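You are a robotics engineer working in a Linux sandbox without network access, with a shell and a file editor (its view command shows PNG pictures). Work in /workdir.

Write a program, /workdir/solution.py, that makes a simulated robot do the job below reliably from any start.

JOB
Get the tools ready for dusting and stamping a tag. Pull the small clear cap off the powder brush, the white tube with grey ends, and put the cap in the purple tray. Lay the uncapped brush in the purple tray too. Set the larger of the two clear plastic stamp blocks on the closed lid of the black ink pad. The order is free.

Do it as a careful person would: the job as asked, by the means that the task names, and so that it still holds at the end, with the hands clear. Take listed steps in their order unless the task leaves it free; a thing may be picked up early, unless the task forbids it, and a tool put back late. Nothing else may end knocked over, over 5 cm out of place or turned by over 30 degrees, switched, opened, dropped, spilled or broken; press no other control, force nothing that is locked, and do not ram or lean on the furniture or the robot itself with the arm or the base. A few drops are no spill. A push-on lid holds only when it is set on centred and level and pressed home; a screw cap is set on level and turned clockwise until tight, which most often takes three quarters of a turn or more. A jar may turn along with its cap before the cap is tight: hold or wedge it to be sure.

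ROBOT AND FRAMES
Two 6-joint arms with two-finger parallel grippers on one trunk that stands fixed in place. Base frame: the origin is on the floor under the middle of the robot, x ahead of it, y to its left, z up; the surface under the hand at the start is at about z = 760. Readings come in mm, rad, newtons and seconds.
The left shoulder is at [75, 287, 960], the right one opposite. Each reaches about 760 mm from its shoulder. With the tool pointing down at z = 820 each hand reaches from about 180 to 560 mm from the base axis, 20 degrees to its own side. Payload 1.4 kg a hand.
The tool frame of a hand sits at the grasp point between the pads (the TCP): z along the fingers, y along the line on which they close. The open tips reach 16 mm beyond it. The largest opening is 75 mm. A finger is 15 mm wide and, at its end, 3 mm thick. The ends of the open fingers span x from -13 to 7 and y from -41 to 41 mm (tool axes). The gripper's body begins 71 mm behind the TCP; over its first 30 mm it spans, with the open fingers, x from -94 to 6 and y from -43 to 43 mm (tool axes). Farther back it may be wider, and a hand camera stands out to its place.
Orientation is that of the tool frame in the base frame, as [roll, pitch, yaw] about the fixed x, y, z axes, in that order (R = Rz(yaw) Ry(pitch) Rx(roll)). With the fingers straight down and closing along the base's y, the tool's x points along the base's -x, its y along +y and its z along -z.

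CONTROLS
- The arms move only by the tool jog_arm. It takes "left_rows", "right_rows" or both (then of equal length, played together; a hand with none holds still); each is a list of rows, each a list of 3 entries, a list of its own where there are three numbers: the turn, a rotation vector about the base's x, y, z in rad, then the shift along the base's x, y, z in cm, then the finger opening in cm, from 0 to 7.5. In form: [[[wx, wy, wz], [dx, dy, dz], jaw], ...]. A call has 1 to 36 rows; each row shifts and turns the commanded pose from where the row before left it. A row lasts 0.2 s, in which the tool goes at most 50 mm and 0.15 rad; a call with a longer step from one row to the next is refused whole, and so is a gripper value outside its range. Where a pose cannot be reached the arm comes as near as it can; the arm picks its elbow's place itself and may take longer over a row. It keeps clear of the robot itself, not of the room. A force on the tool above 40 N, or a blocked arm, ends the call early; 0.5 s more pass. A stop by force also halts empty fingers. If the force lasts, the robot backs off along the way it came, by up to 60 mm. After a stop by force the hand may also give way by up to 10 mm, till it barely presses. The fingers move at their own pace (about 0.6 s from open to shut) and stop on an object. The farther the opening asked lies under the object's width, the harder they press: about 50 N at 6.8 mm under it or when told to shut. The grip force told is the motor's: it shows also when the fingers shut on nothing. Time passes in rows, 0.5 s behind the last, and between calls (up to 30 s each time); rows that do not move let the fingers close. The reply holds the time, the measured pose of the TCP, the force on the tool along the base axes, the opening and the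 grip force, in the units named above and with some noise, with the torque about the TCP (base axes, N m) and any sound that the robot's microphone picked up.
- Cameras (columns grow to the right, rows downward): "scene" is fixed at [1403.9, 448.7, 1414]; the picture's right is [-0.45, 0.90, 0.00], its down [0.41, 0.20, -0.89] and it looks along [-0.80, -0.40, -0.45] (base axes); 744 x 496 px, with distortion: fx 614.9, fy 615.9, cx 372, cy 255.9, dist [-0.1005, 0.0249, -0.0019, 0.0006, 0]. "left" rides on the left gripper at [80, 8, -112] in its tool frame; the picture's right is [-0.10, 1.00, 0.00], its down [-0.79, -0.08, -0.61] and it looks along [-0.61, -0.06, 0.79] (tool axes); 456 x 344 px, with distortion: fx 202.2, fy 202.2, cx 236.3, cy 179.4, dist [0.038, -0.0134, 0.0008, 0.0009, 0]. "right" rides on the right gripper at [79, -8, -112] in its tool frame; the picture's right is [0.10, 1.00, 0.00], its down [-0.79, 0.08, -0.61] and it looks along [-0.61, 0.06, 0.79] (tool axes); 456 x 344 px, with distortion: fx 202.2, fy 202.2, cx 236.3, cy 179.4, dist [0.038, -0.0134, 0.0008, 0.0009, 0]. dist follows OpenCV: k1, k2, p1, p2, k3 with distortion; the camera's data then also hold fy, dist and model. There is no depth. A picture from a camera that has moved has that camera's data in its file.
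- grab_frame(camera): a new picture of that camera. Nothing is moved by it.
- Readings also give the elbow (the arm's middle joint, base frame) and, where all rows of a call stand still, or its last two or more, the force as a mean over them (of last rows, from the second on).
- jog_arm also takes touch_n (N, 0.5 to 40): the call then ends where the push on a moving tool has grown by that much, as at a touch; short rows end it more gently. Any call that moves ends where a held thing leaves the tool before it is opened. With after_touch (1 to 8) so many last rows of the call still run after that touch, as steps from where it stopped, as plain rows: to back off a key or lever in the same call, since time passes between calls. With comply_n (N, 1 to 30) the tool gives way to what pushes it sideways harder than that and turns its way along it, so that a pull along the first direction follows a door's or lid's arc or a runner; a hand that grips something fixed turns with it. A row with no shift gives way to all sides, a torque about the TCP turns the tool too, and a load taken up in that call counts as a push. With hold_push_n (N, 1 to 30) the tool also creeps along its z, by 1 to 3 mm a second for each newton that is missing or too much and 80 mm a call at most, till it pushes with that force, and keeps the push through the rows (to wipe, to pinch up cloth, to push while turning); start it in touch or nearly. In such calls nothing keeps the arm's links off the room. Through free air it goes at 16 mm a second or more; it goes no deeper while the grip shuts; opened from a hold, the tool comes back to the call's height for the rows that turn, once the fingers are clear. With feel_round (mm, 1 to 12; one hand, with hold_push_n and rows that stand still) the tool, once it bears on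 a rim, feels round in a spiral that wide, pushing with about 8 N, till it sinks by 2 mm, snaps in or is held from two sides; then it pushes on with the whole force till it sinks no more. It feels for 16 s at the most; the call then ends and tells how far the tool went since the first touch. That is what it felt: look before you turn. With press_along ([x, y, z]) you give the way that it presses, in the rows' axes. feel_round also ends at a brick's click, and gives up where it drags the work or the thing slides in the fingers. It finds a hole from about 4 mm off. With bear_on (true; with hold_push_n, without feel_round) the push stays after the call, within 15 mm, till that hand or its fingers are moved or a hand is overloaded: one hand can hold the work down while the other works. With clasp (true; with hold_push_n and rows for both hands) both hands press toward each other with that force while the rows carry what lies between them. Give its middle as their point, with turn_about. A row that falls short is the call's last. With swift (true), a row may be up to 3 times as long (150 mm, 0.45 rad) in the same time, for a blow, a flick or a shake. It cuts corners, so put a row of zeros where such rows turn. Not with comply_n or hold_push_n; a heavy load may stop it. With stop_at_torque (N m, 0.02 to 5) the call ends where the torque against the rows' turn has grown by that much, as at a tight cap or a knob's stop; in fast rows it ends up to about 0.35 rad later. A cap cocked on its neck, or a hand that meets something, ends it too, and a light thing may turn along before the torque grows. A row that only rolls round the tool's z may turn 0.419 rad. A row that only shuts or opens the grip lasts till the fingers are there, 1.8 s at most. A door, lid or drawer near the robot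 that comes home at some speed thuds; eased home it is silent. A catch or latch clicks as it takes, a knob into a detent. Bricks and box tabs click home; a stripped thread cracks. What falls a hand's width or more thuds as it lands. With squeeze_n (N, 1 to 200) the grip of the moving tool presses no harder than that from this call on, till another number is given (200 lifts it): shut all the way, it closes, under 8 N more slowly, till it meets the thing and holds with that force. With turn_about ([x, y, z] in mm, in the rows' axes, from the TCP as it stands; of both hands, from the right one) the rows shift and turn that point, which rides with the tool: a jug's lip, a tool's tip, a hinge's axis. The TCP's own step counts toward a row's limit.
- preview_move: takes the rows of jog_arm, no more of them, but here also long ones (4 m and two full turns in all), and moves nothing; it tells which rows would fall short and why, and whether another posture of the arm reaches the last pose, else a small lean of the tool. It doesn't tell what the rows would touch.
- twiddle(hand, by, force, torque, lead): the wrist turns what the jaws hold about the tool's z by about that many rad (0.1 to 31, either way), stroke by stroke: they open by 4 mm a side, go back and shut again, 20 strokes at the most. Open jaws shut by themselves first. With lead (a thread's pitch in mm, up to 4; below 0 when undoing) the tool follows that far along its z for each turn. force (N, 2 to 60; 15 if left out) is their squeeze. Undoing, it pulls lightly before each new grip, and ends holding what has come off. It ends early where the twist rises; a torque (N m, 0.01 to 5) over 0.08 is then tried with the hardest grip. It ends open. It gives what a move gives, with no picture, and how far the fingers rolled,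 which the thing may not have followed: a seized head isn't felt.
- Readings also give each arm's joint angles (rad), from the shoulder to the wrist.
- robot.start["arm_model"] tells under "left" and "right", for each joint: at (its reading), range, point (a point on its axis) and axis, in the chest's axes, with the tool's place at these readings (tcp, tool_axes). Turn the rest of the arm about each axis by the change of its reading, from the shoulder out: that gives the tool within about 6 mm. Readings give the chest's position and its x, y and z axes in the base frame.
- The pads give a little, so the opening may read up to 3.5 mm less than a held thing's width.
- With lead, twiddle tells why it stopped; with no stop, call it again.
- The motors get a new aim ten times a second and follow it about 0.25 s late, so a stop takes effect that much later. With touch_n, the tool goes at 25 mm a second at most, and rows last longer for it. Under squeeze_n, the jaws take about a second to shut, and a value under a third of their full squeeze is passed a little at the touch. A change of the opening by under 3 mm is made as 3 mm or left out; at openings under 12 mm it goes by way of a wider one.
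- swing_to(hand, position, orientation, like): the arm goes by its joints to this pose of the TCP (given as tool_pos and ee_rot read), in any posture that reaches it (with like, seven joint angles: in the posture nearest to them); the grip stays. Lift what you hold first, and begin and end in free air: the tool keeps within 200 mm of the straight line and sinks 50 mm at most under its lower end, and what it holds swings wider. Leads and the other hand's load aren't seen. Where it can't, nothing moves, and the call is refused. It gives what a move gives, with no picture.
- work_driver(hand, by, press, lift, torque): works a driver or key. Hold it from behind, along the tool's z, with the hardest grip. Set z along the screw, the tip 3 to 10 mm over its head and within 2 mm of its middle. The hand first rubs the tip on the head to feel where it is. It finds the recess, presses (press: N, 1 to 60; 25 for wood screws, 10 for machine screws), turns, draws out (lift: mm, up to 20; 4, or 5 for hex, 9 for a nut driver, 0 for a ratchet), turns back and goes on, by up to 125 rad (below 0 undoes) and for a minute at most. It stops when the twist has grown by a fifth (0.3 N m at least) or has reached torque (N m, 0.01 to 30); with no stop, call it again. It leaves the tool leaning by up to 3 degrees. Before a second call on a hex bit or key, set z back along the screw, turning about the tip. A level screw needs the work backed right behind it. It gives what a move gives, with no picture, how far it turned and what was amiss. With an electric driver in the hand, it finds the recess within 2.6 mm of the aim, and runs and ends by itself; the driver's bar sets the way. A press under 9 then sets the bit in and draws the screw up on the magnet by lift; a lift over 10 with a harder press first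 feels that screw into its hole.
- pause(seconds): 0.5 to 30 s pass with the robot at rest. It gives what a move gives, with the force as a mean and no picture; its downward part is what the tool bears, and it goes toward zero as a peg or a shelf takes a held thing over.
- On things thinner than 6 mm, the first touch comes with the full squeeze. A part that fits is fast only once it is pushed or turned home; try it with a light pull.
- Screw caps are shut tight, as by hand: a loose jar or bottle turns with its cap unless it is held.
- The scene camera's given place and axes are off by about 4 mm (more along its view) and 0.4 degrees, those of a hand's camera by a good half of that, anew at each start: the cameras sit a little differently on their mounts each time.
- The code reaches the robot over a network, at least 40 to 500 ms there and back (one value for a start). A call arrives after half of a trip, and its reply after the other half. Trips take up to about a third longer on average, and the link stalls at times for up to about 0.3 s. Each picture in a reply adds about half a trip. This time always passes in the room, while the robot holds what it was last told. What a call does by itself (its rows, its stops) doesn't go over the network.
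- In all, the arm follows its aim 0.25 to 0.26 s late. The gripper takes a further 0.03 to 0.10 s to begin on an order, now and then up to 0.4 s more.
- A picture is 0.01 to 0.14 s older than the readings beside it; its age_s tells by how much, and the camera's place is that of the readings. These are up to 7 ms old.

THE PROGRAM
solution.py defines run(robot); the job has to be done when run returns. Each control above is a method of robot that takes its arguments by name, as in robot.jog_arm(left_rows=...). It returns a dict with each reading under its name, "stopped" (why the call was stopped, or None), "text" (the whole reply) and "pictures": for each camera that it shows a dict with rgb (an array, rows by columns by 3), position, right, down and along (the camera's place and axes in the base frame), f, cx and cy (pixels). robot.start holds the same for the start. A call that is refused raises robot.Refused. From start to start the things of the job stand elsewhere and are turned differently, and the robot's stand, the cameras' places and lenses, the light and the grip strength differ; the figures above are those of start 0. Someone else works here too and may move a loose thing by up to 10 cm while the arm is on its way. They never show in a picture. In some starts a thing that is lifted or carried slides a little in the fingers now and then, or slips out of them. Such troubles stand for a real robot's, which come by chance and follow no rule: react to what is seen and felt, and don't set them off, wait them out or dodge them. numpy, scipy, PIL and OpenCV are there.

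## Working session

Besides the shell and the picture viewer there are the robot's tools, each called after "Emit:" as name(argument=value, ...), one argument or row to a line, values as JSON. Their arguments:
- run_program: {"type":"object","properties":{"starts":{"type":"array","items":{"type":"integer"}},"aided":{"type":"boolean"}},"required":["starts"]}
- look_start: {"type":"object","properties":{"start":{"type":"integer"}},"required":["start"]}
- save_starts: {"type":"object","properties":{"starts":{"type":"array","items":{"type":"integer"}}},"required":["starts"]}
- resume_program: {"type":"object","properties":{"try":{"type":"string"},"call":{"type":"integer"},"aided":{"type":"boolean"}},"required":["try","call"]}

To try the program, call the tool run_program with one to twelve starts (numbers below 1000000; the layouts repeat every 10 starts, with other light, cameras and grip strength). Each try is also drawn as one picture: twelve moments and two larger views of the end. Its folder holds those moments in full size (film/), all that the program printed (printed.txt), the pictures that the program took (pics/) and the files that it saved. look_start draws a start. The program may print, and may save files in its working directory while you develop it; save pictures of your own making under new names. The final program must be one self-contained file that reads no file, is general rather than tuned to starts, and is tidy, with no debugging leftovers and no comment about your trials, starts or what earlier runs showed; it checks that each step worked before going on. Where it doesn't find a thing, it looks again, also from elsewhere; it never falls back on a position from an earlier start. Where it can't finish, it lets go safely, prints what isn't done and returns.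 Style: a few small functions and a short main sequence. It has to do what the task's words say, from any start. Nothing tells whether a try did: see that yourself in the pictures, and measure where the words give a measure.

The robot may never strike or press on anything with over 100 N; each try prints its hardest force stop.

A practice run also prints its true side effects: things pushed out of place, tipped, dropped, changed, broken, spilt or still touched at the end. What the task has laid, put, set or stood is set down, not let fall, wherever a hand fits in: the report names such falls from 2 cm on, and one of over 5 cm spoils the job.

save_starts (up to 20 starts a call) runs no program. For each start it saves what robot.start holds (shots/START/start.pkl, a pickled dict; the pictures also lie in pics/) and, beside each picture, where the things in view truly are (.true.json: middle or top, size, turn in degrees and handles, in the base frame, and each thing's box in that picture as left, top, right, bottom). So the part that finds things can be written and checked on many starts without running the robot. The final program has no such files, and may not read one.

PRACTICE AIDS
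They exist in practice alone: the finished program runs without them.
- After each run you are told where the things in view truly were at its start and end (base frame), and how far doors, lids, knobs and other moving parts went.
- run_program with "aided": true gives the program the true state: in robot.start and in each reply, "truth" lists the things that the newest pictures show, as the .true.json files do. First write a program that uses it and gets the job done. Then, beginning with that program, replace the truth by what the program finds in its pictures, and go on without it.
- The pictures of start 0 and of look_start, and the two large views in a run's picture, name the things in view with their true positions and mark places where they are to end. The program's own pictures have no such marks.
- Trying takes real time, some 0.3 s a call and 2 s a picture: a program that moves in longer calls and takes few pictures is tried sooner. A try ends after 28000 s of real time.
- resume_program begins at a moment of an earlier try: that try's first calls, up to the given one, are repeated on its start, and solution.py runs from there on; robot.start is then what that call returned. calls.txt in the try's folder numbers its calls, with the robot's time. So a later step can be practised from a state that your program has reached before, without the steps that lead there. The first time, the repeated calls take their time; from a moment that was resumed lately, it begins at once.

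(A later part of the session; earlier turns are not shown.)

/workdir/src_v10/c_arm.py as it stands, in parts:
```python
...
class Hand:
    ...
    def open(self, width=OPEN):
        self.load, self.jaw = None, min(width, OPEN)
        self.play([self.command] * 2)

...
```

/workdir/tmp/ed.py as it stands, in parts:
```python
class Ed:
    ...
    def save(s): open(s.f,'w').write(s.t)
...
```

View /workdir/runs/040_start152/film.png

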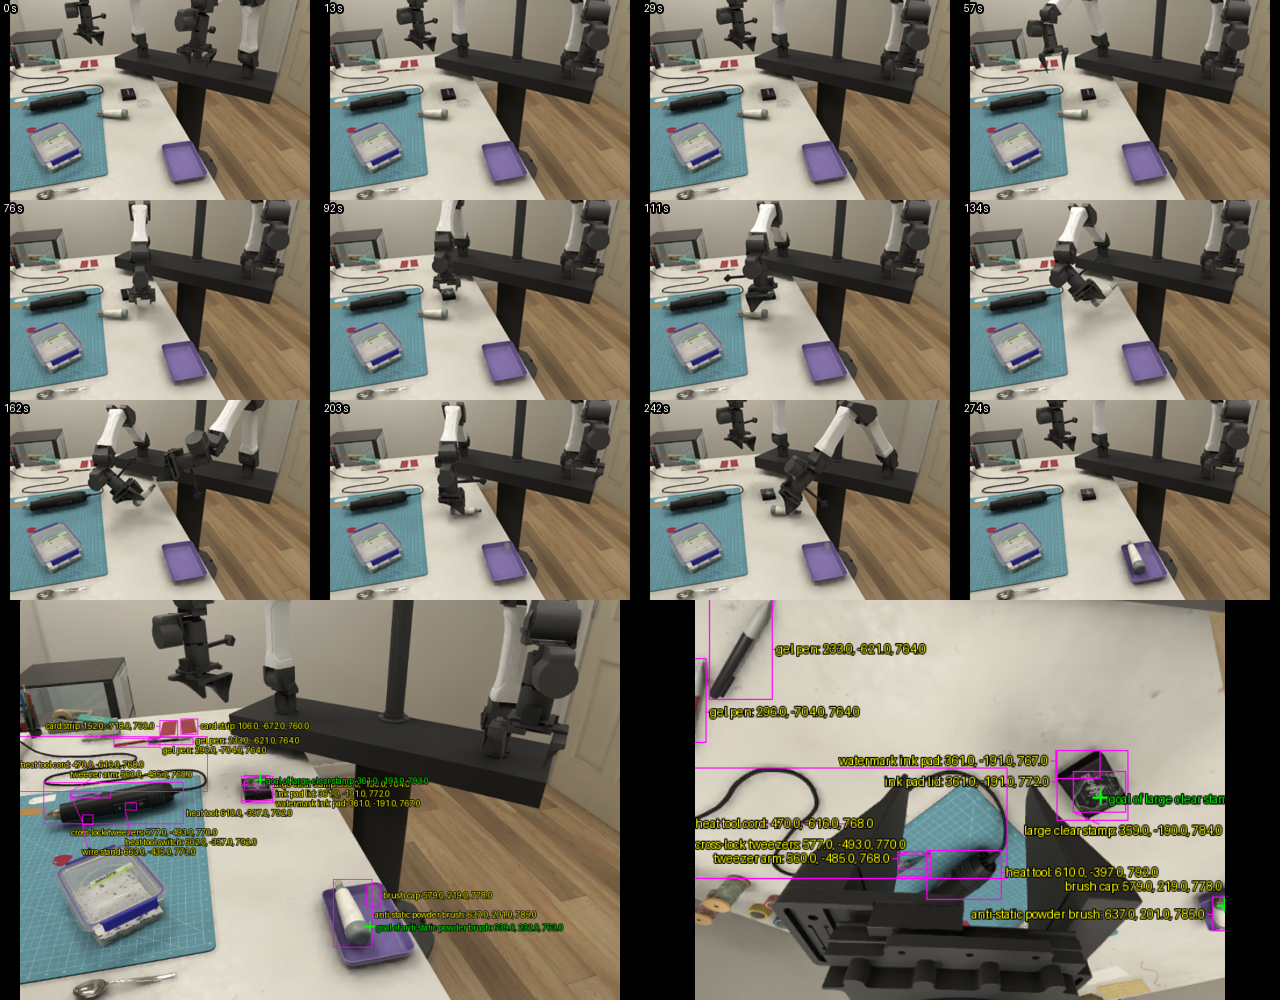

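```bash
cd /workdir && cat src/d_job.py
```

```text
# ---------------------------------------------------------------- planning

def resting(thing, pose):
    """The pose levelled and set on the table."""
    return frame([*pose[:2, 3], TABLE + thing.height], bearing(pose[:3, 0]) * Z)


def along_sight(pose, eye, rise):
    """The pose slid toward an eye until it has risen by so much."""
    sight = eye - pose[:3, 3]
    return nudged(pose, sight * rise / sight[2])


def unrolled(pose, across):
    """The same axis of a round thing, with its y as near to a direction as can be."""
    return pose @ frame(turn=np.arctan2(across @ pose[:3, 2], across @ pose[:3, 1]) * X)


def alike(thing, poses):
    """All the poses in which a thing would look and lie the same."""
    return spun(spun(poses, Z, range(0, 360, thing.period)), X, thing.rolls)


def lying(thing, place, degrees):
    """The poses of a thing at rest on a place, turned by these angles."""
    return [pose @ frame(thing.height * Z, thing.tilt * Y) for pose in spun([place], Z, degrees)]


def pinch(point, pitch, flip=0):
    """A grasp from above in a thing's frame: the point lies between the finger ends; pitch lowers the camera."""
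    return frame(point, flip * DEG * Z) @ frame(turn=pitch * DEG * Y) @ DOWN @ frame((2, 0, -11))


BEYOND_REACH, CHEST_FRONT, CHEST_TOP = 100, 165, 850
HAND_CAMERA = np.array([73, 0, -112])
HAND_CORNERS = np.array([HAND_CAMERA, (-75, 42, -59), (-75, -42, -59), (-10, 42, -29), (-10, -42, -29)])
GRASPS = {STAMP: [pinch((0, 0, abs(pitch) / 10), pitch) for pitch in range(-30, 31, 10)],
          BRUSH: [pinch((max(pitch - 27, -12), 0, -4), pitch, flip)
                  for flip, steepest in ((0, 35), (180, 14)) for pitch in range(0, steepest + 1, 7)],
          CAP: [pinch((0, 0, pitch / 10 - 7), pitch) for pitch in (0, 15, 30)]}
LOOKOUTS = [pinch((0, 0, 150), 5), pinch((70, 0, 130), 30), pinch((160, 0, 140), 45)]
CAP_ON_BRUSH, CAP_PULL, CAP_WIDTH = frame(51.6 * X, 90 * DEG * Y), pinch((0, 0, 4), 30), 23


def crowding(tool):
    """From 0 to 1, how near the hand comes to the robot's chest, or its camera to looking past it."""
    x, _, z = apply(tool, HAND_CORNERS).T
    gap = np.hypot(np.maximum(x - CHEST_FRONT, 0), np.maximum(z - CHEST_TOP, 0)).min()
    return max(ramp(gap, 60, 25), ramp(x[0] - CHEST_FRONT, 25, -15))


def effort(hand, tool):
    """The cost of a tool pose: strain, crowding, lean, and the turn to get there."""
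    strain = max(hand.strain(tool), hand.strain(raised(tool, 70)))
    lean, turn = 4 * tool[2, 1] ** 2 + 0.5 * tool[2, 0] ** 2, norm(difference(hand.pose, tool)[1])
    barred = any(apart(tool, pose) < 100 and norm(difference(tool, pose)[1]) < 12 * DEG for pose in hand.barred)
    return 2 * strain ** 2 + 4 * crowding(tool) ** 2 + lean + 0.02 * turn + BEYOND_REACH * (barred or strain > 0.97)


def easiest(hand, poses, grasp):
    """The least effort with which a hand can have this grasp on a thing at one of the poses, and that tool pose."""
    return min(((effort(hand, pose @ grasp), pose @ grasp) for pose in poses), key=FIRST)


def planner(bench, hand, thing, grasps, targets):
    """A function of the thing's pose: the least effort to carry it to a target, and the tool pose that picks it up."""
    onward = [easiest(hand, alike(thing, targets), grasp)[0] for grasp in grasps]

    def plan(pose):
        tools = [(twin @ grasp, later) for grasp, later in zip(grasps, onward) for twin in alike(thing, [pose])]
        return min(((effort(hand, tool) + bench.clash(thing, tool) + later, tool) for tool, later in tools), key=FIRST)
    return plan


def on_lid(pad):
    return lying(STAMP, pad @ frame(PAD.floor * Z), range(0, 45, 9))


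def in_corners(tray):
    """The cap's poses in the tray; it may lean toward the robot, for reach."""
    corners = [tray @ frame((u, v, TRAY.floor + CAP.height)) for u in (-50, 50) for v in (-26, 26)]
    return [nudged(pose, turn=-lean * DEG * Y) for pose in spun(corners, Z, range(0, 180, 15)) for lean in (0, 8, 16)]


def along_tray(tray, cap):
    """The brush's poses in the tray: on the side away from the cap, and farther out if that is near the middle."""
    aside = apply(inv(tray), cap[:3, 3])[1]
    lane = np.copysign(np.clip(34 - abs(aside), 14, 22), -aside)
    return lying(BRUSH, tray @ frame((0, lane, TRAY.floor)), (0, 180))


# ---------------------------------------------------------------- the bench

class Bench:
    """The two hands, and where the things were last seen."""

    def __init__(self, robot):
        self.robot = robot
        self.hands = self.left, self.right = Hand(robot, "left"), Hand(robot, "right")
        self.places, self.lost = {}, set()
        self.bare, self.chance = None, np.random.default_rng(0)

    def note(self, thing, pose):
        """Remember where a thing is, in that one of its like poses which is nearest to the last."""
        last = self.places.get(thing, pose)
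        pose = max(spun([pose], Z, range(0, 360, thing.period)), key=lambda twin: twin[:3, 0] @ last[:3, 0])
        self.places[thing] = resting(thing, pose)
        self.lost.discard(thing)
        return pose

    def miss(self, thing, why):
        self.lost.add(thing)
        raise Setback(f"the {thing.name} is {why}")

    def near(self, thing, other):
        return {thing, other} <= self.places.keys() and apart(self.places[thing], self.places[other]) < 110

    def clash(self, thing, tool):
        """The cost of the open fingers coming down on or near the other things."""
        tips = apply(tool, np.outer([-1, 1], Y * thing.opening / 2) + 16 * Z)
        depths = [(np.array(other.room) / 2 - abs(apply(inv(pose), tips)[:, :2])).min(axis=1)
                  for other, pose in self.places.items() if other is not thing]
        return 3 * ramp(np.array(depths), 0, 30).sum()

    def sidestep(self, thing, tool):
        """The tool pose with one finger close by the thing, where that finger would straddle another thing's edge."""
        points = apply(tool, np.outer([-1, 0, 1], Y * (thing.opening / 2 + 8)) + 16 * Z)
        inside = np.array([box(0, 0, *np.subtract(other.room, 30))(*apply(inv(pose), points).T[:2])
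                           for other, pose in self.places.items() if other is not thing], int).reshape(-1, 3)
        before, after = abs(np.diff(inside)).sum(axis=0)
        return tool @ frame(np.sign(before - after) * thing.spare * Y)

    def overview(self):
        return Picture(self.robot.grab_frame(camera="scene")["pictures"]["scene"])

    def survey(self):
        """Find the things, and the bare table, from afar."""
        picture = self.overview()
        bare = picture.white.copy()
        for thing in STAMP, PAD, BRUSH, TRAY:
            pose = search(picture, thing)
            if pose is not None:
                self.note(thing, pose)
                cover = np.concatenate([rounded_box(*thing.room, 20, z) for z in (-thing.height, thing.height)])
                cv2.fillConvexPoly(bare, cv2.convexHull(picture.project(apply(pose, cover)).astype(np.int32)), 1.0)
        self.bare = picture.sample(cv2.medianBlur(bare, 5), picture.project(GRID + TABLE * Z)) > 0.5

    def clear_spot(self, but):
        """A bare place on the table that is handy for both arms."""
        bare = self.bare.copy()
        for thing in self.places.keys() - {but}:
            x, y, _ = np.moveaxis(apply(inv(self.places[thing]), GRID + TABLE * Z), -1, 0)
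            bare &= ~box(0, 0, *thing.room)(x, y)
        room = cv2.distanceTransform(bare.astype(np.uint8), cv2.DIST_L2, 5) * CELL
        reach = np.max([norm(GRID - hand.shoulder * [1, 1, 0], axis=2) for hand in self.hands], axis=0)
        cramped = np.maximum(CHEST_FRONT + 170 - GRID[..., 0], 0)
        merit = np.minimum(room, 110) - 0.6 * np.maximum(reach - 500, 0) - cramped
        return frame(GRID[np.unravel_index(merit.argmax(), merit.shape)] + TABLE * Z)

    def look_at(self, hand, point):
        """Bring the hand's camera to bear on a point of the table; tells whether it could."""
        ways = spun([frame([*point[:2], TABLE])], Z, self.chance.uniform(0, 360, 24))
        cost, tool = min((easiest(hand, ways, view) for view in LOOKOUTS), key=FIRST)
        if cost < BEYOND_REACH:
            hand.travel(tool)
        return cost < BEYOND_REACH

    def views(self, hand, last):
        """Pictures of the table from one place after another: from afar, over the last place, then all around."""
        for each in self.hands:
            each.park()
        yield self.overview()
        points = [hand.shoulder + far * heading(-hand.sign * angle * DEG)
                  for far, angle in product((270, 410, 560), (5, 30, 55))]
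        if last is not None:
            points = sorted(points + [last[:3, 3]], key=lambda point: norm(point - last[:3, 3]))
        yield from (hand.picture() for point in points if self.look_at(hand, point))

    def locate(self, picture, thing, expected=None, slack=FROM_HAND):
        """Search a picture for a thing; the stamp may lie on the pad, and the cap is taken to lie on the table."""
        if thing is STAMP and picture.slack is FROM_HAND and self.near(STAMP, PAD):
            pad = search(picture, PAD, self.places[PAD])
            pose = None if pad is None else stamp_at_pad(picture, pad)
            if pose is not None:
                return pose
            if expected is not None and (abs(apply(inv(self.places[PAD]), expected[:3, 3])[:2]) < (60, 45)).all():
                expected = None
        pose = search(picture, thing, expected, slack)
        if thing is CAP and pose is not None:
            return along_sight(pose, picture.eye, TABLE + CAP.height - pose[2, 3])
        return pose

    def find(self, hand, thing):
        """Where the thing is. If it is lost, look for it; from afar only a new place is believed."""
        last = self.places.get(thing)
        if last is not None and thing not in self.lost:
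            return last
        for picture in self.views(hand, last):
            pose = self.locate(picture, thing)
            if pose is not None and (picture.slack is FROM_HAND or last is None or apart(last, pose) > 25):
                return resting(thing, self.note(thing, pose))
        self.miss(thing, "nowhere to be seen")

    def see(self, picture, thing, expected, slack=FROM_HAND):
        """The pose of a thing that a hand's picture should show."""
        pose = self.locate(picture, thing, expected, slack)
        if pose is None:
            self.miss(thing, "not where it was")
        return self.note(thing, pose)

    def approach(self, hand, thing, choose, heights):
        """Come down over a thing, looking again at each height; choose gives the tool pose for the thing's pose."""
        pose = self.find(hand, thing)
        for _ in range(2):
            hand.travel(raised(choose(pose), heights[0]))
            pose = self.see(hand.picture(), thing, pose)
            shift, turn = difference(hand.pose, raised(choose(pose), heights[0]))
            if norm(shift) < 30 and norm(turn) < 20 * DEG:
                break
        stance = inv(pose) @ choose(pose)
        for height in heights[1:]:
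            hand.move(raised(pose @ stance, height), within=2.5)
            before, pose = pose, self.see(hand.picture(), thing, pose, SEEN_BEFORE)
            if apart(before, pose) > 20:
                raise Setback(f"the {thing.name} has moved")
        if hand.strain(pose @ stance) >= 1:
            hand.refuse(pose @ stance)
        return pose, pose @ stance


# ---------------------------------------------------------------- handling

def check_grip(hand):
    """Make sure that the load is still held; measure how the brush lies now, asking more proof of a larger slide."""
    if not hand.holds():
        raise Setback(f"the {hand.load.name} has slipped away")
    if hand.load is BRUSH:
        expected = hand.pose @ hand.held
        seen = refit(hand.picture(), BRUSH, expected, IN_HAND, 16)
        if seen.support > 0.45 + 0.17 * ramp(apart(expected, seen.pose), 0, 10):
            hand.held = inv(hand.pose) @ seen.pose
        hand.held = unrolled(hand.held, Y * np.sign(hand.held[1, 1]))


def feel_for_cap(hand, tool, pose):
    """The cap is too faint to show its distance; the table's height tells where it is on the line of sight."""
    hand.touch_down(tool, 12)
    felt = along_sight(pose, apply(raised(tool, 25), HAND_CAMERA), hand.pose[2, 3] - tool[2, 3])
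    hand.ease_off()
    hand.move(nudged(tool, difference(pose, felt)[0] + 3 * Z), within=2)
    return felt


def pick(bench, hand, thing, plan):
    """Come down on a thing by sight, grip it and lift it."""
    hand.open()
    pose, tool = bench.approach(hand, thing, lambda pose: plan(pose)[1], (75, 45, 25))
    hand.jaw, tool = thing.opening, bench.sidestep(thing, tool)
    hand.move(nudged(tool, 22 * Z), within=1.5)
    if thing is CAP:
        pose = feel_for_cap(hand, tool, pose)
    else:
        hand.move(tool, step=8, within=2.5)
        if hand.pose[2, 3] > tool[2, 3] + 2:
            hand.ease_off()
    hand.grip(thing, pose)
    hand.held[1, 3] = 0
    hand.move(nudged(hand.pose, 45 * Z), step=12)
    check_grip(hand)


def put(bench, hand, tool, doubt):
    """Set the load down with the tool at about this pose, and draw back."""
    hand.move(nudged(tool, 18 * Z), within=2)
    hand.touch_down(tool, doubt)
    bench.note(hand.load, hand.pose @ hand.held)
    hand.ease_off()
    hand.open(hand.width + 14)
    hand.withdraw()


def put_aside(bench, hand, later=lambda pose: 0):
    """Lay the load on bare table, turned so that the later effort is least."""
    check_grip(hand)
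    thing = hand.load
    stance = lambda pose: easiest(hand, alike(thing, [pose]), inv(hand.held))
    options = lying(thing, bench.clear_spot(thing), range(0, thing.period, 15))
    tool = stance(min(options, key=lambda pose: stance(pose)[0] + later(pose)))[1]
    hand.travel(raised(tool, 50))
    put(bench, hand, tool, 12)
    hand.park()


def pick_anyhow(bench, thing):
    """Pick up a thing that lies badly, with the hand and the grasp that suit it best."""
    spots = lying(thing, bench.clear_spot(thing), range(0, thing.period, 30))
    options = [(hand, planner(bench, hand, thing, GRASPS[thing], spots)) for hand in bench.hands]
    hand, plan = min(options, key=lambda option: option[1](bench.places[thing])[0] + 10 * bool(option[0].load))
    for each in bench.hands:
        each.park()
    if hand.load:
        put_aside(bench, hand)
    pick(bench, hand, thing, plan)


def fetch(bench, hand, thing, grasps, targets):
    """Get a thing into the hand, held so that it can be brought to one of the targets."""
    if hand.load is thing:
        return check_grip(hand)
    if hand.load:
        put_aside(bench, hand)
    plan = planner(bench, hand, thing, grasps, targets)
    other = bench.left if hand is bench.right else bench.right
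    if other.load is not thing:
        other.park()
        if plan(bench.find(hand, thing))[0] >= BEYOND_REACH:
            pick_anyhow(bench, thing)
    for holder in bench.hands:
        if holder.load is thing:
            put_aside(bench, holder, lambda pose: plan(pose)[0])
    pick(bench, hand, thing, plan)


def lies_well(bench, hand, thing, ground):
    """Whether the hand, from where it is, sees the thing well placed on or in its ground."""
    picture = hand.picture()
    base, pose = [bench.see(picture, each, bench.places[each]) for each in (ground, thing)]
    if thing is CAP:
        pose = bench.note(CAP, along_sight(pose, picture.eye, base[2, 3] + TRAY.floor + CAP.upright - pose[2, 3]))
    return (abs(apply(inv(base) @ pose, np.outer(thing.ends, X))) < ground.bounds).all()


def place(bench, hand, thing, ground, berths, heights):
    """Set a thing on or in its ground, at the handiest berth, unless it has come to lie there; check by sight."""
    if thing in bench.lost:
        point = bench.find(hand, thing)[:3, 3]
        if bench.near(thing, ground) and bench.look_at(hand, point) and lies_well(bench, hand, thing, ground):
            return
    fetch(bench, hand, thing, GRASPS[thing], berths(bench.find(hand, ground)))
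    choose = lambda pose: easiest(hand, alike(thing, berths(pose)), inv(hand.held))[1]
    put(bench, hand, bench.approach(hand, ground, choose, heights)[1], 9)
    if not lies_well(bench, hand, thing, ground):
        bench.miss(thing, f"not well placed on the {ground.name}")


def at_cap(brush, back=0):
    """The tool pose that pinches the cap on the brush, or one some way back from it."""
    return brush @ CAP_ON_BRUSH @ CAP_PULL @ frame(-back * Z)


def offer_brush(bench):
    """Hold the brush out to the left hand, cap up, over bare table; gives its pose."""
    left, right = bench.hands
    spot = bench.clear_spot(BRUSH) @ frame(90 * Z)
    poses = spun(spun([nudged(spot, far * X) for far in (0, 30, -30)], Z, range(80, 150, 5)), Y, [-45])
    fetch(bench, right, BRUSH, GRASPS[BRUSH][:1], poses)

    def cost(pose):
        pull = effort(left, at_cap(pose)) + effort(left, at_cap(pose, 80)) + 0.2 * left.joints(at_cap(pose))[0][4] ** 2
        return effort(right, pose @ inv(right.held)) + pull + apart(pose, spot) / 100

    brush = min(poses, key=cost)
    right.move(nudged(right.pose, 20 * Z))
    right.travel(brush @ inv(right.held))
    check_grip(right)
    return right.pose @ right.held


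def pull_cap(hand, brush):
    """Close in on the offered brush by sight, pinch its cap, and pull along the axis."""
    across = brush[:3, 1]
    for spread, back in (50, 40), (16, 15), (10, 0), (6, 0):
        seen = refit(hand.picture(), OfferedBrush(), brush, IN_AIR, spread)
        if seen.support < 0.55:
            raise Setback(f"the {hand.side} hand does not see the brush")
        brush = unrolled(seen.pose, across)
        hand.move(at_cap(brush, back), within=1.5)
    hand.grip(CAP, brush @ CAP_ON_BRUSH)
    if hand.width > CAP_WIDTH:
        raise Setback(f"the {hand.side} hand has gripped the brush below its cap")
    hand.held = inv(CAP_PULL)
    hand.play([nudged(hand.command, far * brush[:3, 0]) for far in np.r_[3:25:3, 28:53:6]])
    check_grip(hand)


def regroup(bench):
    """Note what has left the fingers, and get the hands clear of the work."""
    for hand in bench.hands:
        if hand.load and not hand.holds():
            bench.note(hand.load, hand.pose @ hand.held)
            bench.lost.add(hand.load)
            hand.open(hand.width + 14)
        hand.withdraw()
        if not hand.load:
            hand.park()


# ---------------------------------------------------------------- the steps

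def set_stamp(bench):
    place(bench, bench.right, STAMP, PAD, on_lid, (30, 20))


def uncap(bench):
    """The cap is off if it has popped, or if both hands have kept their hold through the pull."""
    brush, (left, right) = offer_brush(bench), bench.hands
    left.travel(nudged(at_cap(brush, 75), bench.chance.uniform(-8, 8, 3)))
    left.heard, width = "", right.width
    try:
        pull_cap(left, brush)
        if not right.holds() or abs(right.width - width) > 2:
            raise Setback("the brush has slipped")
    except Setback:
        if "pop" not in left.heard:
            left.open()
            left.move(left.pose @ frame(-50 * Z))
            raise


def stow_cap(bench):
    place(bench, bench.left, CAP, TRAY, in_corners, (46, 32))


def stow_brush(bench):
    cap = bench.places.get(CAP, frame())
    place(bench, bench.left, BRUSH, TRAY, lambda tray: along_tray(tray, cap), (46, 32))


def free_hands(bench):
    for hand in bench.hands:
        if hand.load:
            put_aside(bench, hand)


def attempt(step, bench, aim, tries=8):
    """Take a step until it works; tells whether it did."""
    for _ in range(tries):
        try:
            regroup(bench)
            step(bench)
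            return True
        except (Setback, bench.robot.Refused) as setback:
            print(f"Setback while trying to {aim}: {setback}")
    print(f"NOT DONE: {aim}")
    return False


def run(robot):
    bench = Bench(robot)
    attempt(Bench.survey, bench, "look over the table")
    attempt(set_stamp, bench, "set the large stamp on the ink pad")
    if attempt(uncap, bench, "pull the cap off the brush"):
        attempt(stow_cap, bench, "put the cap in the tray")
        attempt(stow_brush, bench, "lay the brush in the tray")
    else:
        print("NOT DONE: put the cap and the brush in the tray")
    attempt(free_hands, bench, "let go and stand clear")
```

```bash
cd /workdir && python -c "
from PIL import Image
a=Image.open('runs/040_start152/film/11_274s.png'); print(a.size)
w,h=a.size
c=a.crop((int(w*.45),int(h*.62),int(w*.72),h)).resize((800,760),Image.LANCZOS)
ims=[Image.open(f'runs/040_start152/pics/{n}_left.png') for n in (186,199,201,206,218)]
M=Image.new('RGB',(800+456*2,344*3))
M.paste(c,(0,0))
for i,im in enumerate(ims): M.paste(im,(800+456*(i%2),344*(i//2)))
M.save('tmp/z152.png')
"; cat src/b_vis.py
```

```text
(640, 400)

# ---------------------------------------------------------------- seeing

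CELL, CLIPPED = 2.5, 250
GRID = np.stack(np.meshgrid(np.arange(130, 860, CELL), np.arange(-480, 480, CELL), [0.0]), axis=-1)[:, :, 0]

# Doubt about a pose: mm along and degrees about the base's x, y and z.
FROM_AFAR, FROM_HAND, SEEN_BEFORE = (30, 30, 0.5, 0.5, 0.5, 15), (30, 30, 8, 3, 3, 15), (10, 10, 3, 1.5, 1.5, 4)
IN_HAND, IN_AIR = (6, 6, 4, 4, 4, 4), (15, 15, 15, 4, 4, 4)
Sighting = namedtuple("Sighting", "pose support")
Edge = namedtuple("Edge", "points outward contrast weight")


def blurred(image, sigma):
    return cv2.GaussianBlur(image, (0, 0), sigma)


class Picture:
    """A camera's picture, as colour cues measured against the white of the table."""

    def __init__(self, data, sight=np.inf, slack=FROM_AFAR):
        self.data, self.sight, self.slack = data, sight, slack
        self.eye = np.asarray(data["position"], float)
        self.axes = np.array([data["right"], data["down"], data["along"]], float)
        rgb = blurred(data["rgb"].astype(np.float32), 0.7)
        top = self.sample(rgb, self.project(GRID + TABLE * Z)).reshape(-1, 3)
        pale = top.min(axis=1) * (top.max(axis=1) < CLIPPED)
        balanced = rgb / np.median(top[pale >= np.percentile(pale[pale > 0], 85)], axis=0)
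        self.rgb = np.where(rgb < CLIPPED, balanced, balanced.max(axis=2, keepdims=True))
        self.shade, self.light = np.sqrt(self.rgb), self.rgb.mean(axis=2)
        self.log_light = np.log(self.light + 0.03)
        red, green, blue = np.log(self.rgb + 0.03).transpose(2, 0, 1)
        self.blue, tint = blue - green, (green + blue) / 2 - red
        neutral = ramp(abs(self.blue), 0.09, 0.05)
        plain = neutral * ramp(self.light, 0.25, 0.35)
        self.dark = ramp(self.light, 0.45, 0.25)
        self.purple = ramp(self.blue, 0.1, 0.35) * ramp(self.blue, 0.9, 0.7) * ramp(red - green, -0.05, 0.03)
        self.white = plain * ramp(abs(tint), 0.07, 0.035)
        self.grey = neutral * ramp(tint, 0.02, 0.06) * ramp(tint, 0.22, 0.14) * ramp(self.light, 0.15, 0.25)
        self.find_clear_plastic(tint, cv2.erode(plain * ramp(abs(tint), 0.12, 0.08), np.ones((3, 3))))

    def find_clear_plastic(self, tint, table):
        """The stamp's glass tints the table and is pale on black; the cap's film streaks it and washes out purple."""
        usual = cv2.blur(tint * table, (41, 41)) / (cv2.blur(table, (41, 41)) + 1e-3)
        self.glass = np.clip((tint - usual) / 0.03, -1, 1.5) * table
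        gloss = cv2.morphologyEx(self.light, cv2.MORPH_OPEN, np.ones((13, 13)))
        black = cv2.erode(np.float32(gloss < 0.3), np.ones((5, 5)))
        self.pale = ramp(self.light - gloss, 0.02, 0.1) * black
        detail = blurred(abs(self.log_light - blurred(self.log_light, 2)), 1.5)
        streaks = ramp(detail - np.median(detail[table > 0.5]), 0.002, 0.012) * table
        around = cv2.morphologyEx(blurred(self.blue, 1.5), cv2.MORPH_CLOSE, np.ones((49, 49)))
        washed = ramp(around - self.blue, 0.06, 0.16) * (1 - cv2.dilate(self.dark, np.ones((3, 3))))
        self.film = np.where(around > 0.25, washed, streaks)
        self.white_or_black, self.white_or_purple = np.maximum(table, black), np.maximum(table, around > 0.25)

    def project(self, points):
        """Pixels of base-frame points; what lies far outside the view lands outside the picture."""
        d = self.data
        k1, k2, p1, p2, k3 = d["dist"]
        x, y, depth = np.moveaxis((points - self.eye) @ self.axes.T, -1, 0)
        x, y = x / np.maximum(depth, 1), y / np.maximum(depth, 1)
        r = np.minimum(x * x + y * y, 2.5)
        gain = 1 + k1 * r + k2 * r ** 2 + k3 * r ** 3
        dx, dy = 2 * p1 * x * y + p2 * (r + 2 * x * x), p1 * (r + 2 * y * y) + 2 * p2 * x * y
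        near = r < 2.5
        return np.stack([d["cx"] + d["f"] * (x * gain + dx * near), d["cy"] + d["fy"] * (y * gain + dy * near)], -1)

    @staticmethod
    def sample(image, pixels):
        return cv2.remap(image, np.clip(pixels, -9, 9999).astype(np.float32), None, cv2.INTER_LINEAR)

    def shows(self, pixels):
        rows, columns = self.light.shape
        return ((pixels > 3) & (pixels < [columns - 4, rows - 4])).all(axis=-1)


def rounded_box(length, width, radius, z):
    corners = heading(np.linspace(0, 90 * DEG, 5)) * radius + [length / 2 - radius, width / 2 - radius, z]
    return np.concatenate([corners * [i, j, 1] for i in (1, -1) for j in (1, -1)])


def ring(along, radius, count=32):
    return heading(np.arange(count) * 2 * np.pi / count)[:, [2, 0, 1]] * radius + along * X


def silhouette(cloud, eye):
    """Points on a convex body's outline as seen from the eye, and the outward directions there."""
    view = unit(cloud.mean(axis=0) - eye)
    sideways = np.linalg.svd(view[None])[2][1:]
    corners = cloud[ConvexHull((cloud - eye) @ sideways.T / ((cloud - eye) @ view)[:, None]).vertices]
    sides = np.roll(corners, -1, axis=0) - corners
    ends = np.r_[0, np.cumsum(norm(np.cross(sides, view), axis=1))]
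    index, share = np.divmod(np.interp(np.arange(1, ends[-1], 3.0), ends, np.arange(len(ends))), 1)
    index = index.astype(int)
    points = corners[index] + share[:, None] * sides[index]
    outward = unit(np.cross(sides[index], points - eye))
    return points, outward * np.sign(np.sum(outward * (points - cloud.mean(axis=0)), axis=1))[:, None]


def box(u, v, length, width):
    return lambda x, y: (abs(x - u) <= length / 2) & (abs(y - v) <= width / 2)


def arc(radius, width, middle=0.0, span=360.0):
    return lambda x, y: (abs(np.hypot(x, y) - radius) <= width / 2) & \
        (np.cos(np.arctan2(y, x) - middle * DEG) >= np.cos(span / 2 * DEG))


class Thing:
    """Its likeness finds it in a view from above, and its edges are then fitted to the picture.

    height: of its middle over the table; period, rolls: turns about z and x after which it looks the same;
    room: what it needs on the table; proof: asked of a sighting; give: scales the doubt in a fit.
    ways: the ways round that its likeness does not tell apart; spare: how far the open fingers may stand aside.
    It is well placed when its ends, along its x, are within the bounds of what it rests on.
    """
    period, rolls, proof, give, tilt, ends, ways = 180, [0], 0.5, 1, 0, [0], [frame()]

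    def credit(self, picture, pose):
        """From 0 to 1, how far a fit is believed: less if it is sunk into the table."""
        return ramp(pose[2, 3] - TABLE - self.height, -60, -10)


class Pad(Thing):
    name, height, room = "ink pad", 8.5, (125, 95)
    floor, bounds = 8.5, (28, 16, 25)
    cloud = np.r_[rounded_box(94, 65, 3, 8), rounded_box(92, 63, 3, -8.5)]

    def likeness(self, mean):
        flanks = [box(0, 58, 70, 12), box(0, -58, 70, 12), box(70, 0, 12, 45), box(-70, 0, 12, 45)]
        bright = np.sort([1 - mean("dark", flank) for flank in flanks], axis=0)
        return ramp(mean("dark", box(0, 0, 90, 60)), 0.4, 1) * bright[1] * (0.5 + 0.5 * bright[0]) \
            * ramp(mean("white", arc(80, 16)), 0.1, 0.5)

    def edges(self, eye):
        return [Edge(*silhouette(self.cloud, eye), self.rim, 30)]

    def rim(self, picture, across):
        return (np.minimum(across(picture.light, 1.5), 0.8) - across(picture.light, -1.5)) / 0.3


class Tray(Thing):
    """Its rim is fitted, since the foot of its dull outer wall hardly shows."""
    name, height, room, proof = "tray", 14.0, (190, 140), 0.38
    floor, bounds = -11.0, (78, 50, 20)
    cloud = rounded_box(160, 110, 14, 6)

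    def likeness(self, mean):
        halves = [mean("purple", box(u, 0, 78, 106)) for u in (-39, 39)]
        return np.minimum(*halves) * (1 - mean("purple", box(0, 0, 260, 200)))

    def edges(self, eye):
        return [Edge(*silhouette(self.cloud, eye), self.rim, 30)]

    def rim(self, picture, across):
        blue = picture.rgb[..., 2] - picture.rgb[..., 1]
        return (across(blue, -1.5) - across(blue, 1.5)) / 0.1 * across(picture.purple, -2.5)


class Stamp(Thing):
    """Its wall has eight scallops; its y runs through two of the hollows."""
    name, height, period, room, radius = "large stamp", 6.5, 45, (90, 90), 31.2
    opening, spare, squeeze, widths = 75, 0, 25, (54, 68)

    def likeness(self, mean):
        outside = mean("glass", arc(48, 10))
        walls = np.sort([mean("glass", arc(31, 6, middle, 60)) - outside for middle in range(0, 360, 60)], axis=0)
        hollow = ramp(walls.mean(axis=0) + outside - mean("glass", arc(0, 36)), -0.05, 0.1)
        return np.sqrt(ramp(walls[1:4].mean(axis=0), 0, 1)) * hollow * ramp(mean("white", arc(0, 60)), 0.7, 0.95)

    def edges(self, eye):
        angles = np.arange(64) * 2 * np.pi / 64
        points = heading(angles) * (self.radius - 1.5 * np.cos(8 * angles))[:, None]
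        along = np.roll(points, -1, axis=0) - np.roll(points, 1, axis=0)
        return [Edge(points, unit(np.cross(along, Z)), self.wall, 30)]

    def wall(self, picture, across):
        mean = lambda offsets: np.mean([across(picture.glass + picture.pale, offset) for offset in offsets], axis=0)
        return 2.5 * (mean((-1.5, 0, 1.5)) - mean((-5, 5)))


class Brush(Thing):
    """Its x runs from the grey base to the bristles."""
    name, height, period, room, tilt, ends = "brush", 16.0, 360, (170, 65), 4 * DEG, [-60, 50]
    rolls, opening, spare, squeeze, widths = range(-36, 37, 6), 58, 14, 40, (23, 33)
    along, radius = (-65.5, -63, -58, -45, -30, -15, 0, 20, 36.5), (13, 16.5, 18.2, 18.2, 17.6, 16.6, 15.4, 13.6, 12.2)
    cloud, ways = np.concatenate(list(map(ring, along, radius))), [frame(), frame(-15 * X, np.pi * Z)]

    def likeness(self, mean):
        base, neck = box(-56, 0, 14, 22), box(47, 0, 16, 12)
        rear, front = box(-34, 0, 14, 22), box(24, 0, 16, 12)
        flanks = sum(mean("log_light", box(-5, v, 60, 8), 0) for v in (-19, 19)) / 2
        step = lambda light, dark: ramp(mean("log_light", light, 8) - mean("log_light", dark, 8), 0.05, 0.5)
        return mean("grey", base, 8) * mean("white", box(-5, 0, 70, 16), 8) * step(rear, base) \
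            * np.sqrt(step(front, neck) * ramp(mean("log_light", box(-5, 0, 60, 12), 8) - flanks, -0.1, 0.3))

    def edges(self, eye):
        points, outward = silhouette(self.cloud, eye)
        base, tube, side = points[:, 0] < -45, abs(points[:, 0] + 5) < 39, points @ np.cross(X, eye) > 0
        parts = (base, self.outline), (tube & side, self.flank), (tube & ~side, self.flank)
        edges = [Edge(points[part], outward[part], contrast, 8) for part, contrast in parts]
        for band in ring(-45, 17.9, 48), ring(36.5, 12.2, 48):
            facing = np.sum(unit(band * [0, 1, 1]) * unit(eye - band), axis=1)
            band = band[facing > facing.max() / 3]
            edges.append(Edge(band, unit(band * X), self.band, 8))
        return [edge for edge in edges if len(edge.points) > 2]

    def credit(self, picture, pose):
        facing = unit(apply(inv(pose), picture.eye) * [0, 1, 1])

        def share(cue, start, end):
            along = np.linspace(start, end, 12)
            line = np.outer(along, X) + np.outer(np.interp(along, self.along, self.radius), facing)
            return picture.sample(cue, picture.project(apply(pose, line[None]))).mean()
        white, grey = share(picture.white, -40, 32), share(picture.grey, -62, -48)
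        return super().credit(picture, pose) * (0.5 + 0.5 * ramp(white, 0.1, 0.4) * ramp(grey, 0.1, 0.3))

    def outline(self, picture, across):
        return norm(across(picture.shade, 1.5) - across(picture.shade, -1.5), axis=-1) / 0.12

    flank = outline

    def band(self, picture, across):
        return (across(picture.log_light, -1.5) - across(picture.log_light, 1.5)) / 0.25


class OfferedBrush(Brush):
    """The brush as the other hand sees it, in front of the dark fingers that hold it."""

    def flank(self, picture, across):
        return (across(picture.shade, -1.5) - across(picture.shade, 1.5)).mean(axis=-1) / 0.07


class Cap(Thing):
    """Its x runs along it as it lies. Upright, its middle is higher, but it looks, and is taken, much the same."""
    name, height, upright, room = "cap", 11.0, 15.0, (50, 50)
    proof, give = 0.42, np.array([1, 1, 0.15, 0.3, 0.3, 2])
    rolls, opening, spare, squeeze, widths = range(-30, 31, 15), 50, 10, 30, (16, 29)
    cloud = np.r_[ring(-13.5, 10.2), ring(13.5, 10.2)]

    def likeness(self, mean):
        flanks = np.minimum(*[mean("film", box(0, v, 24, 8)) for v in (-8, 8)])
        alone = ramp(mean("film", arc(30, 10)), 0.35, 0.05) * ramp(mean("white_or_purple", arc(0, 52)), 0.7, 0.95)
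        return ramp(flanks * alone, 0.35, 0.95)

    def edges(self, eye):
        return [Edge(*silhouette(self.cloud, eye), self.outline, 8)]

    def credit(self, picture, pose):
        return 1

    def outline(self, picture, across):
        step = across(picture.log_light, 1.2) - across(picture.log_light, -1.2)
        washed = across(picture.blue, 1.5) - across(picture.blue, -1.5)
        return np.max([step / 0.05, -step / 0.07, washed / 0.1], axis=0) * across(picture.film, -1.5)


PAD, TRAY, STAMP, BRUSH, CAP = Pad(), Tray(), Stamp(), Brush(), Cap()


def guesses(picture, thing, count=4):
    """Resting poses at which the table, seen from above, looks most like the thing."""
    x, y = np.meshgrid(*[np.arange(-52, 53) * CELL] * 2)
    views = {}

    def score(yaw):
        def mean(cue, region, rise=0):
            if (cue, rise) not in views:
                pixels = picture.project(GRID + (TABLE + thing.height + rise) * Z)
                views[cue, rise] = picture.sample(getattr(picture, cue), pixels)
            kernel = region(x * np.cos(yaw) + y * np.sin(yaw), y * np.cos(yaw) - x * np.sin(yaw))
            return cv2.filter2D(views[cue, rise], -1, kernel / kernel.sum(), borderType=cv2.BORDER_CONSTANT)
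        return thing.likeness(mean)

    yaws = np.arange(0, thing.period, 8 if thing is BRUSH else 15) * DEG
    scores = np.nan_to_num(list(map(score, yaws))) * (norm(GRID + TABLE * Z - picture.eye, axis=2) < picture.sight)
    for _ in range(count):
        turn, *cell = np.unravel_index(scores.argmax(), scores.shape)
        yield scores.max(), frame(GRID[tuple(cell)] + (TABLE + thing.height) * Z, yaws[turn] * Z)
        scores[:, norm(GRID - GRID[tuple(cell)], axis=2) < 20] = 0


def trace(picture, pose, edge, reach):
    """Where the picture shows a model edge: pixels, the directions across it, and how clear it is there."""
    pixels = picture.project(apply(pose, edge.points))
    normals = unit(picture.project(apply(pose, edge.points + edge.outward)) - pixels)
    steps = np.arange(-reach, reach, 0.25)
    line = lambda offset: pixels[:, None] + (steps[:, None] + offset) * normals[:, None]
    contrast = edge.contrast(picture, lambda image, offset: picture.sample(image, line(offset)))
    best = np.argmax(contrast * np.exp(-0.5 * (steps / reach) ** 2), axis=1)
    found = pixels + steps[best, None] * normals
    return found, normals, ramp(contrast[np.arange(len(best)), best], 0.2, 1) * picture.shows(found)


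def fit(picture, thing, guess, slack):
    """Fit the thing's edges to the picture from a guess with this doubt; support is the share that was found."""
    slack = np.array(slack) * [1, 1, 1, DEG, DEG, DEG] * thing.give
    pixels_per_mm = picture.data["f"] / norm(guess[:3, 3] - picture.eye)
    change = np.zeros(6)
    posed = lambda c: nudged(guess, c[:3] * slack[:3], c[3:] * slack[3:])
    for reach in np.maximum(np.array([12, 7, 4, 2.5, 2, 2]) * pixels_per_mm, 2.5):
        edges = thing.edges(apply(inv(posed(change)), picture.eye))
        found, normals, clear = map(np.concatenate, zip(*[trace(picture, posed(change), e, reach) for e in edges]))
        points = np.concatenate([edge.points for edge in edges])
        trust = clear * np.concatenate([np.full(len(e.points), np.sqrt(e.weight / len(e.points))) for e in edges])
        miss = lambda c: np.sum((picture.project(apply(posed(c), points)) - found) * normals, axis=1)
        cost = lambda c: np.r_[trust * np.arcsinh(miss(c) / (0.3 + reach / 8)), c]
        change = least_squares(cost, change, max_nfev=12).x
    tally = np.c_[clear * (abs(miss(change)) < 1.2), np.where(picture.shows(found), 1, 0.3)]
    parts = np.split(tally, np.cumsum([len(edge.points) for edge in edges])[:-1])
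    return Sighting(posed(change), np.mean([np.sqrt(np.divide(*part.sum(axis=0))) for part in parts]) ** 2)


def refit(picture, thing, guess, slack, spread):
    """Slide the thing's edges over the picture by up to spread mm, and fit it from the guess and the best places."""
    sight = unit(guess[:3, 3] - picture.eye)
    steps = np.arange(-spread, spread + 1, 2.0)
    shifts = (steps[:, None, None] * picture.axes[0] + steps[:, None] * picture.axes[1]).reshape(-1, 3)
    starts = []
    for farther, twist in product(steps[len(steps) // 2 % 5::5], (-6 * DEG, 0, 6 * DEG)):
        pose = nudged(guess, farther * sight, twist * sight)
        scores = 0
        for edge in thing.edges(apply(inv(pose), picture.eye)):
            rim = lambda offset: apply(pose, edge.points + offset * edge.outward)[::2]
            line = lambda offset: picture.project(shifts[:, None] + rim(offset))
            contrast = edge.contrast(picture, lambda image, offset: picture.sample(image, line(offset)))
            scores += np.sqrt(np.clip(contrast, 0, 1).mean(axis=1))
        starts.append((scores.max(), nudged(pose, shifts[scores.argmax()])))
    poses = [guess] + [pose for _, pose in sorted(starts, key=FIRST, reverse=True)[:5]]
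    return max((fit(picture, thing, pose, slack) for pose in poses), key=lambda seen: seen.support)


def candidates(picture, thing):
    """Fits of the thing at the likeliest places in the picture, each with its merit."""
    found = []
    for likeness, guess in guesses(picture, thing):
        away = unit((guess[:3, 3] - picture.eye) * [1, 1, 0])
        for far, way in product((0, -10, 10), thing.ways):
            seen = fit(picture, thing, nudged(guess @ way, far * away), picture.slack)
            found.append((seen.support * np.sqrt(max(likeness, 0)), seen.pose))
    return found


def search(picture, thing, expected=None, slack=FROM_HAND):
    """The thing's pose in the picture, or None; less proof is asked where it is expected."""
    found = []
    if expected is not None:
        seen = fit(picture, thing, expected, slack)
        if seen.support > 0.75:
            return seen.pose
        for seen in seen, refit(picture, thing, expected, slack, 30):
            found.append((seen.support + (0.2 if apart(expected, seen.pose) < 6 else 0.1), seen.pose))
    found += candidates(picture, thing)
    merit, pose = max(((merit * thing.credit(picture, pose), pose) for merit, pose in found), key=FIRST)
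    return pose if merit > thing.proof else None


def stamp_at_pad(picture, pad):
    """The stamp's pose where it lies on the lid, leans on the pad or lies beside it, or None."""
    spots = np.array(list(product(range(-100, 101, 2), range(-86, 87, 2), [0])), float)
    beyond = spots - np.clip(spots, (-47, -32.5, 0), (47, 32.5, 0))
    gap = norm(beyond, axis=1, keepdims=True)
    slope = 2 * PAD.height / (gap + 29) * (gap > 0) * (gap < STAMP.radius)
    turns = np.cross(Z, beyond) * slope / np.maximum(gap, 1e-6)
    spots[:, 2:] = STAMP.height * np.cos(slope) + np.where(gap > 0, 28 * np.sin(slope) - PAD.height, PAD.height)
    axes = Rotation.from_rotvec(turns).as_matrix().transpose(0, 2, 1)

    def share(radius):
        pixels = picture.project(apply(pad, spots[:, None] + radius * heading(np.arange(0, 360, 6) * DEG) @ axes))
        wall = picture.sample(np.clip(picture.glass + picture.pale, 0, 1), pixels).sum(axis=1)
        return wall / np.maximum(picture.sample(picture.white_or_black, pixels).sum(axis=1), 40)

    scores = share(STAMP.radius) - (share(STAMP.radius - 8) + share(STAMP.radius + 7)) / 2
    best = scores.argmax()
    starts = spun([pad @ frame(spots[best], turns[best])], Z, (0, 15, 30))
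    seen = max((fit(picture, STAMP, pose, IN_HAND) for pose in starts), key=lambda seen: seen.support)
    return seen.pose if seen.support + scores[best] > 0.92 else None
```

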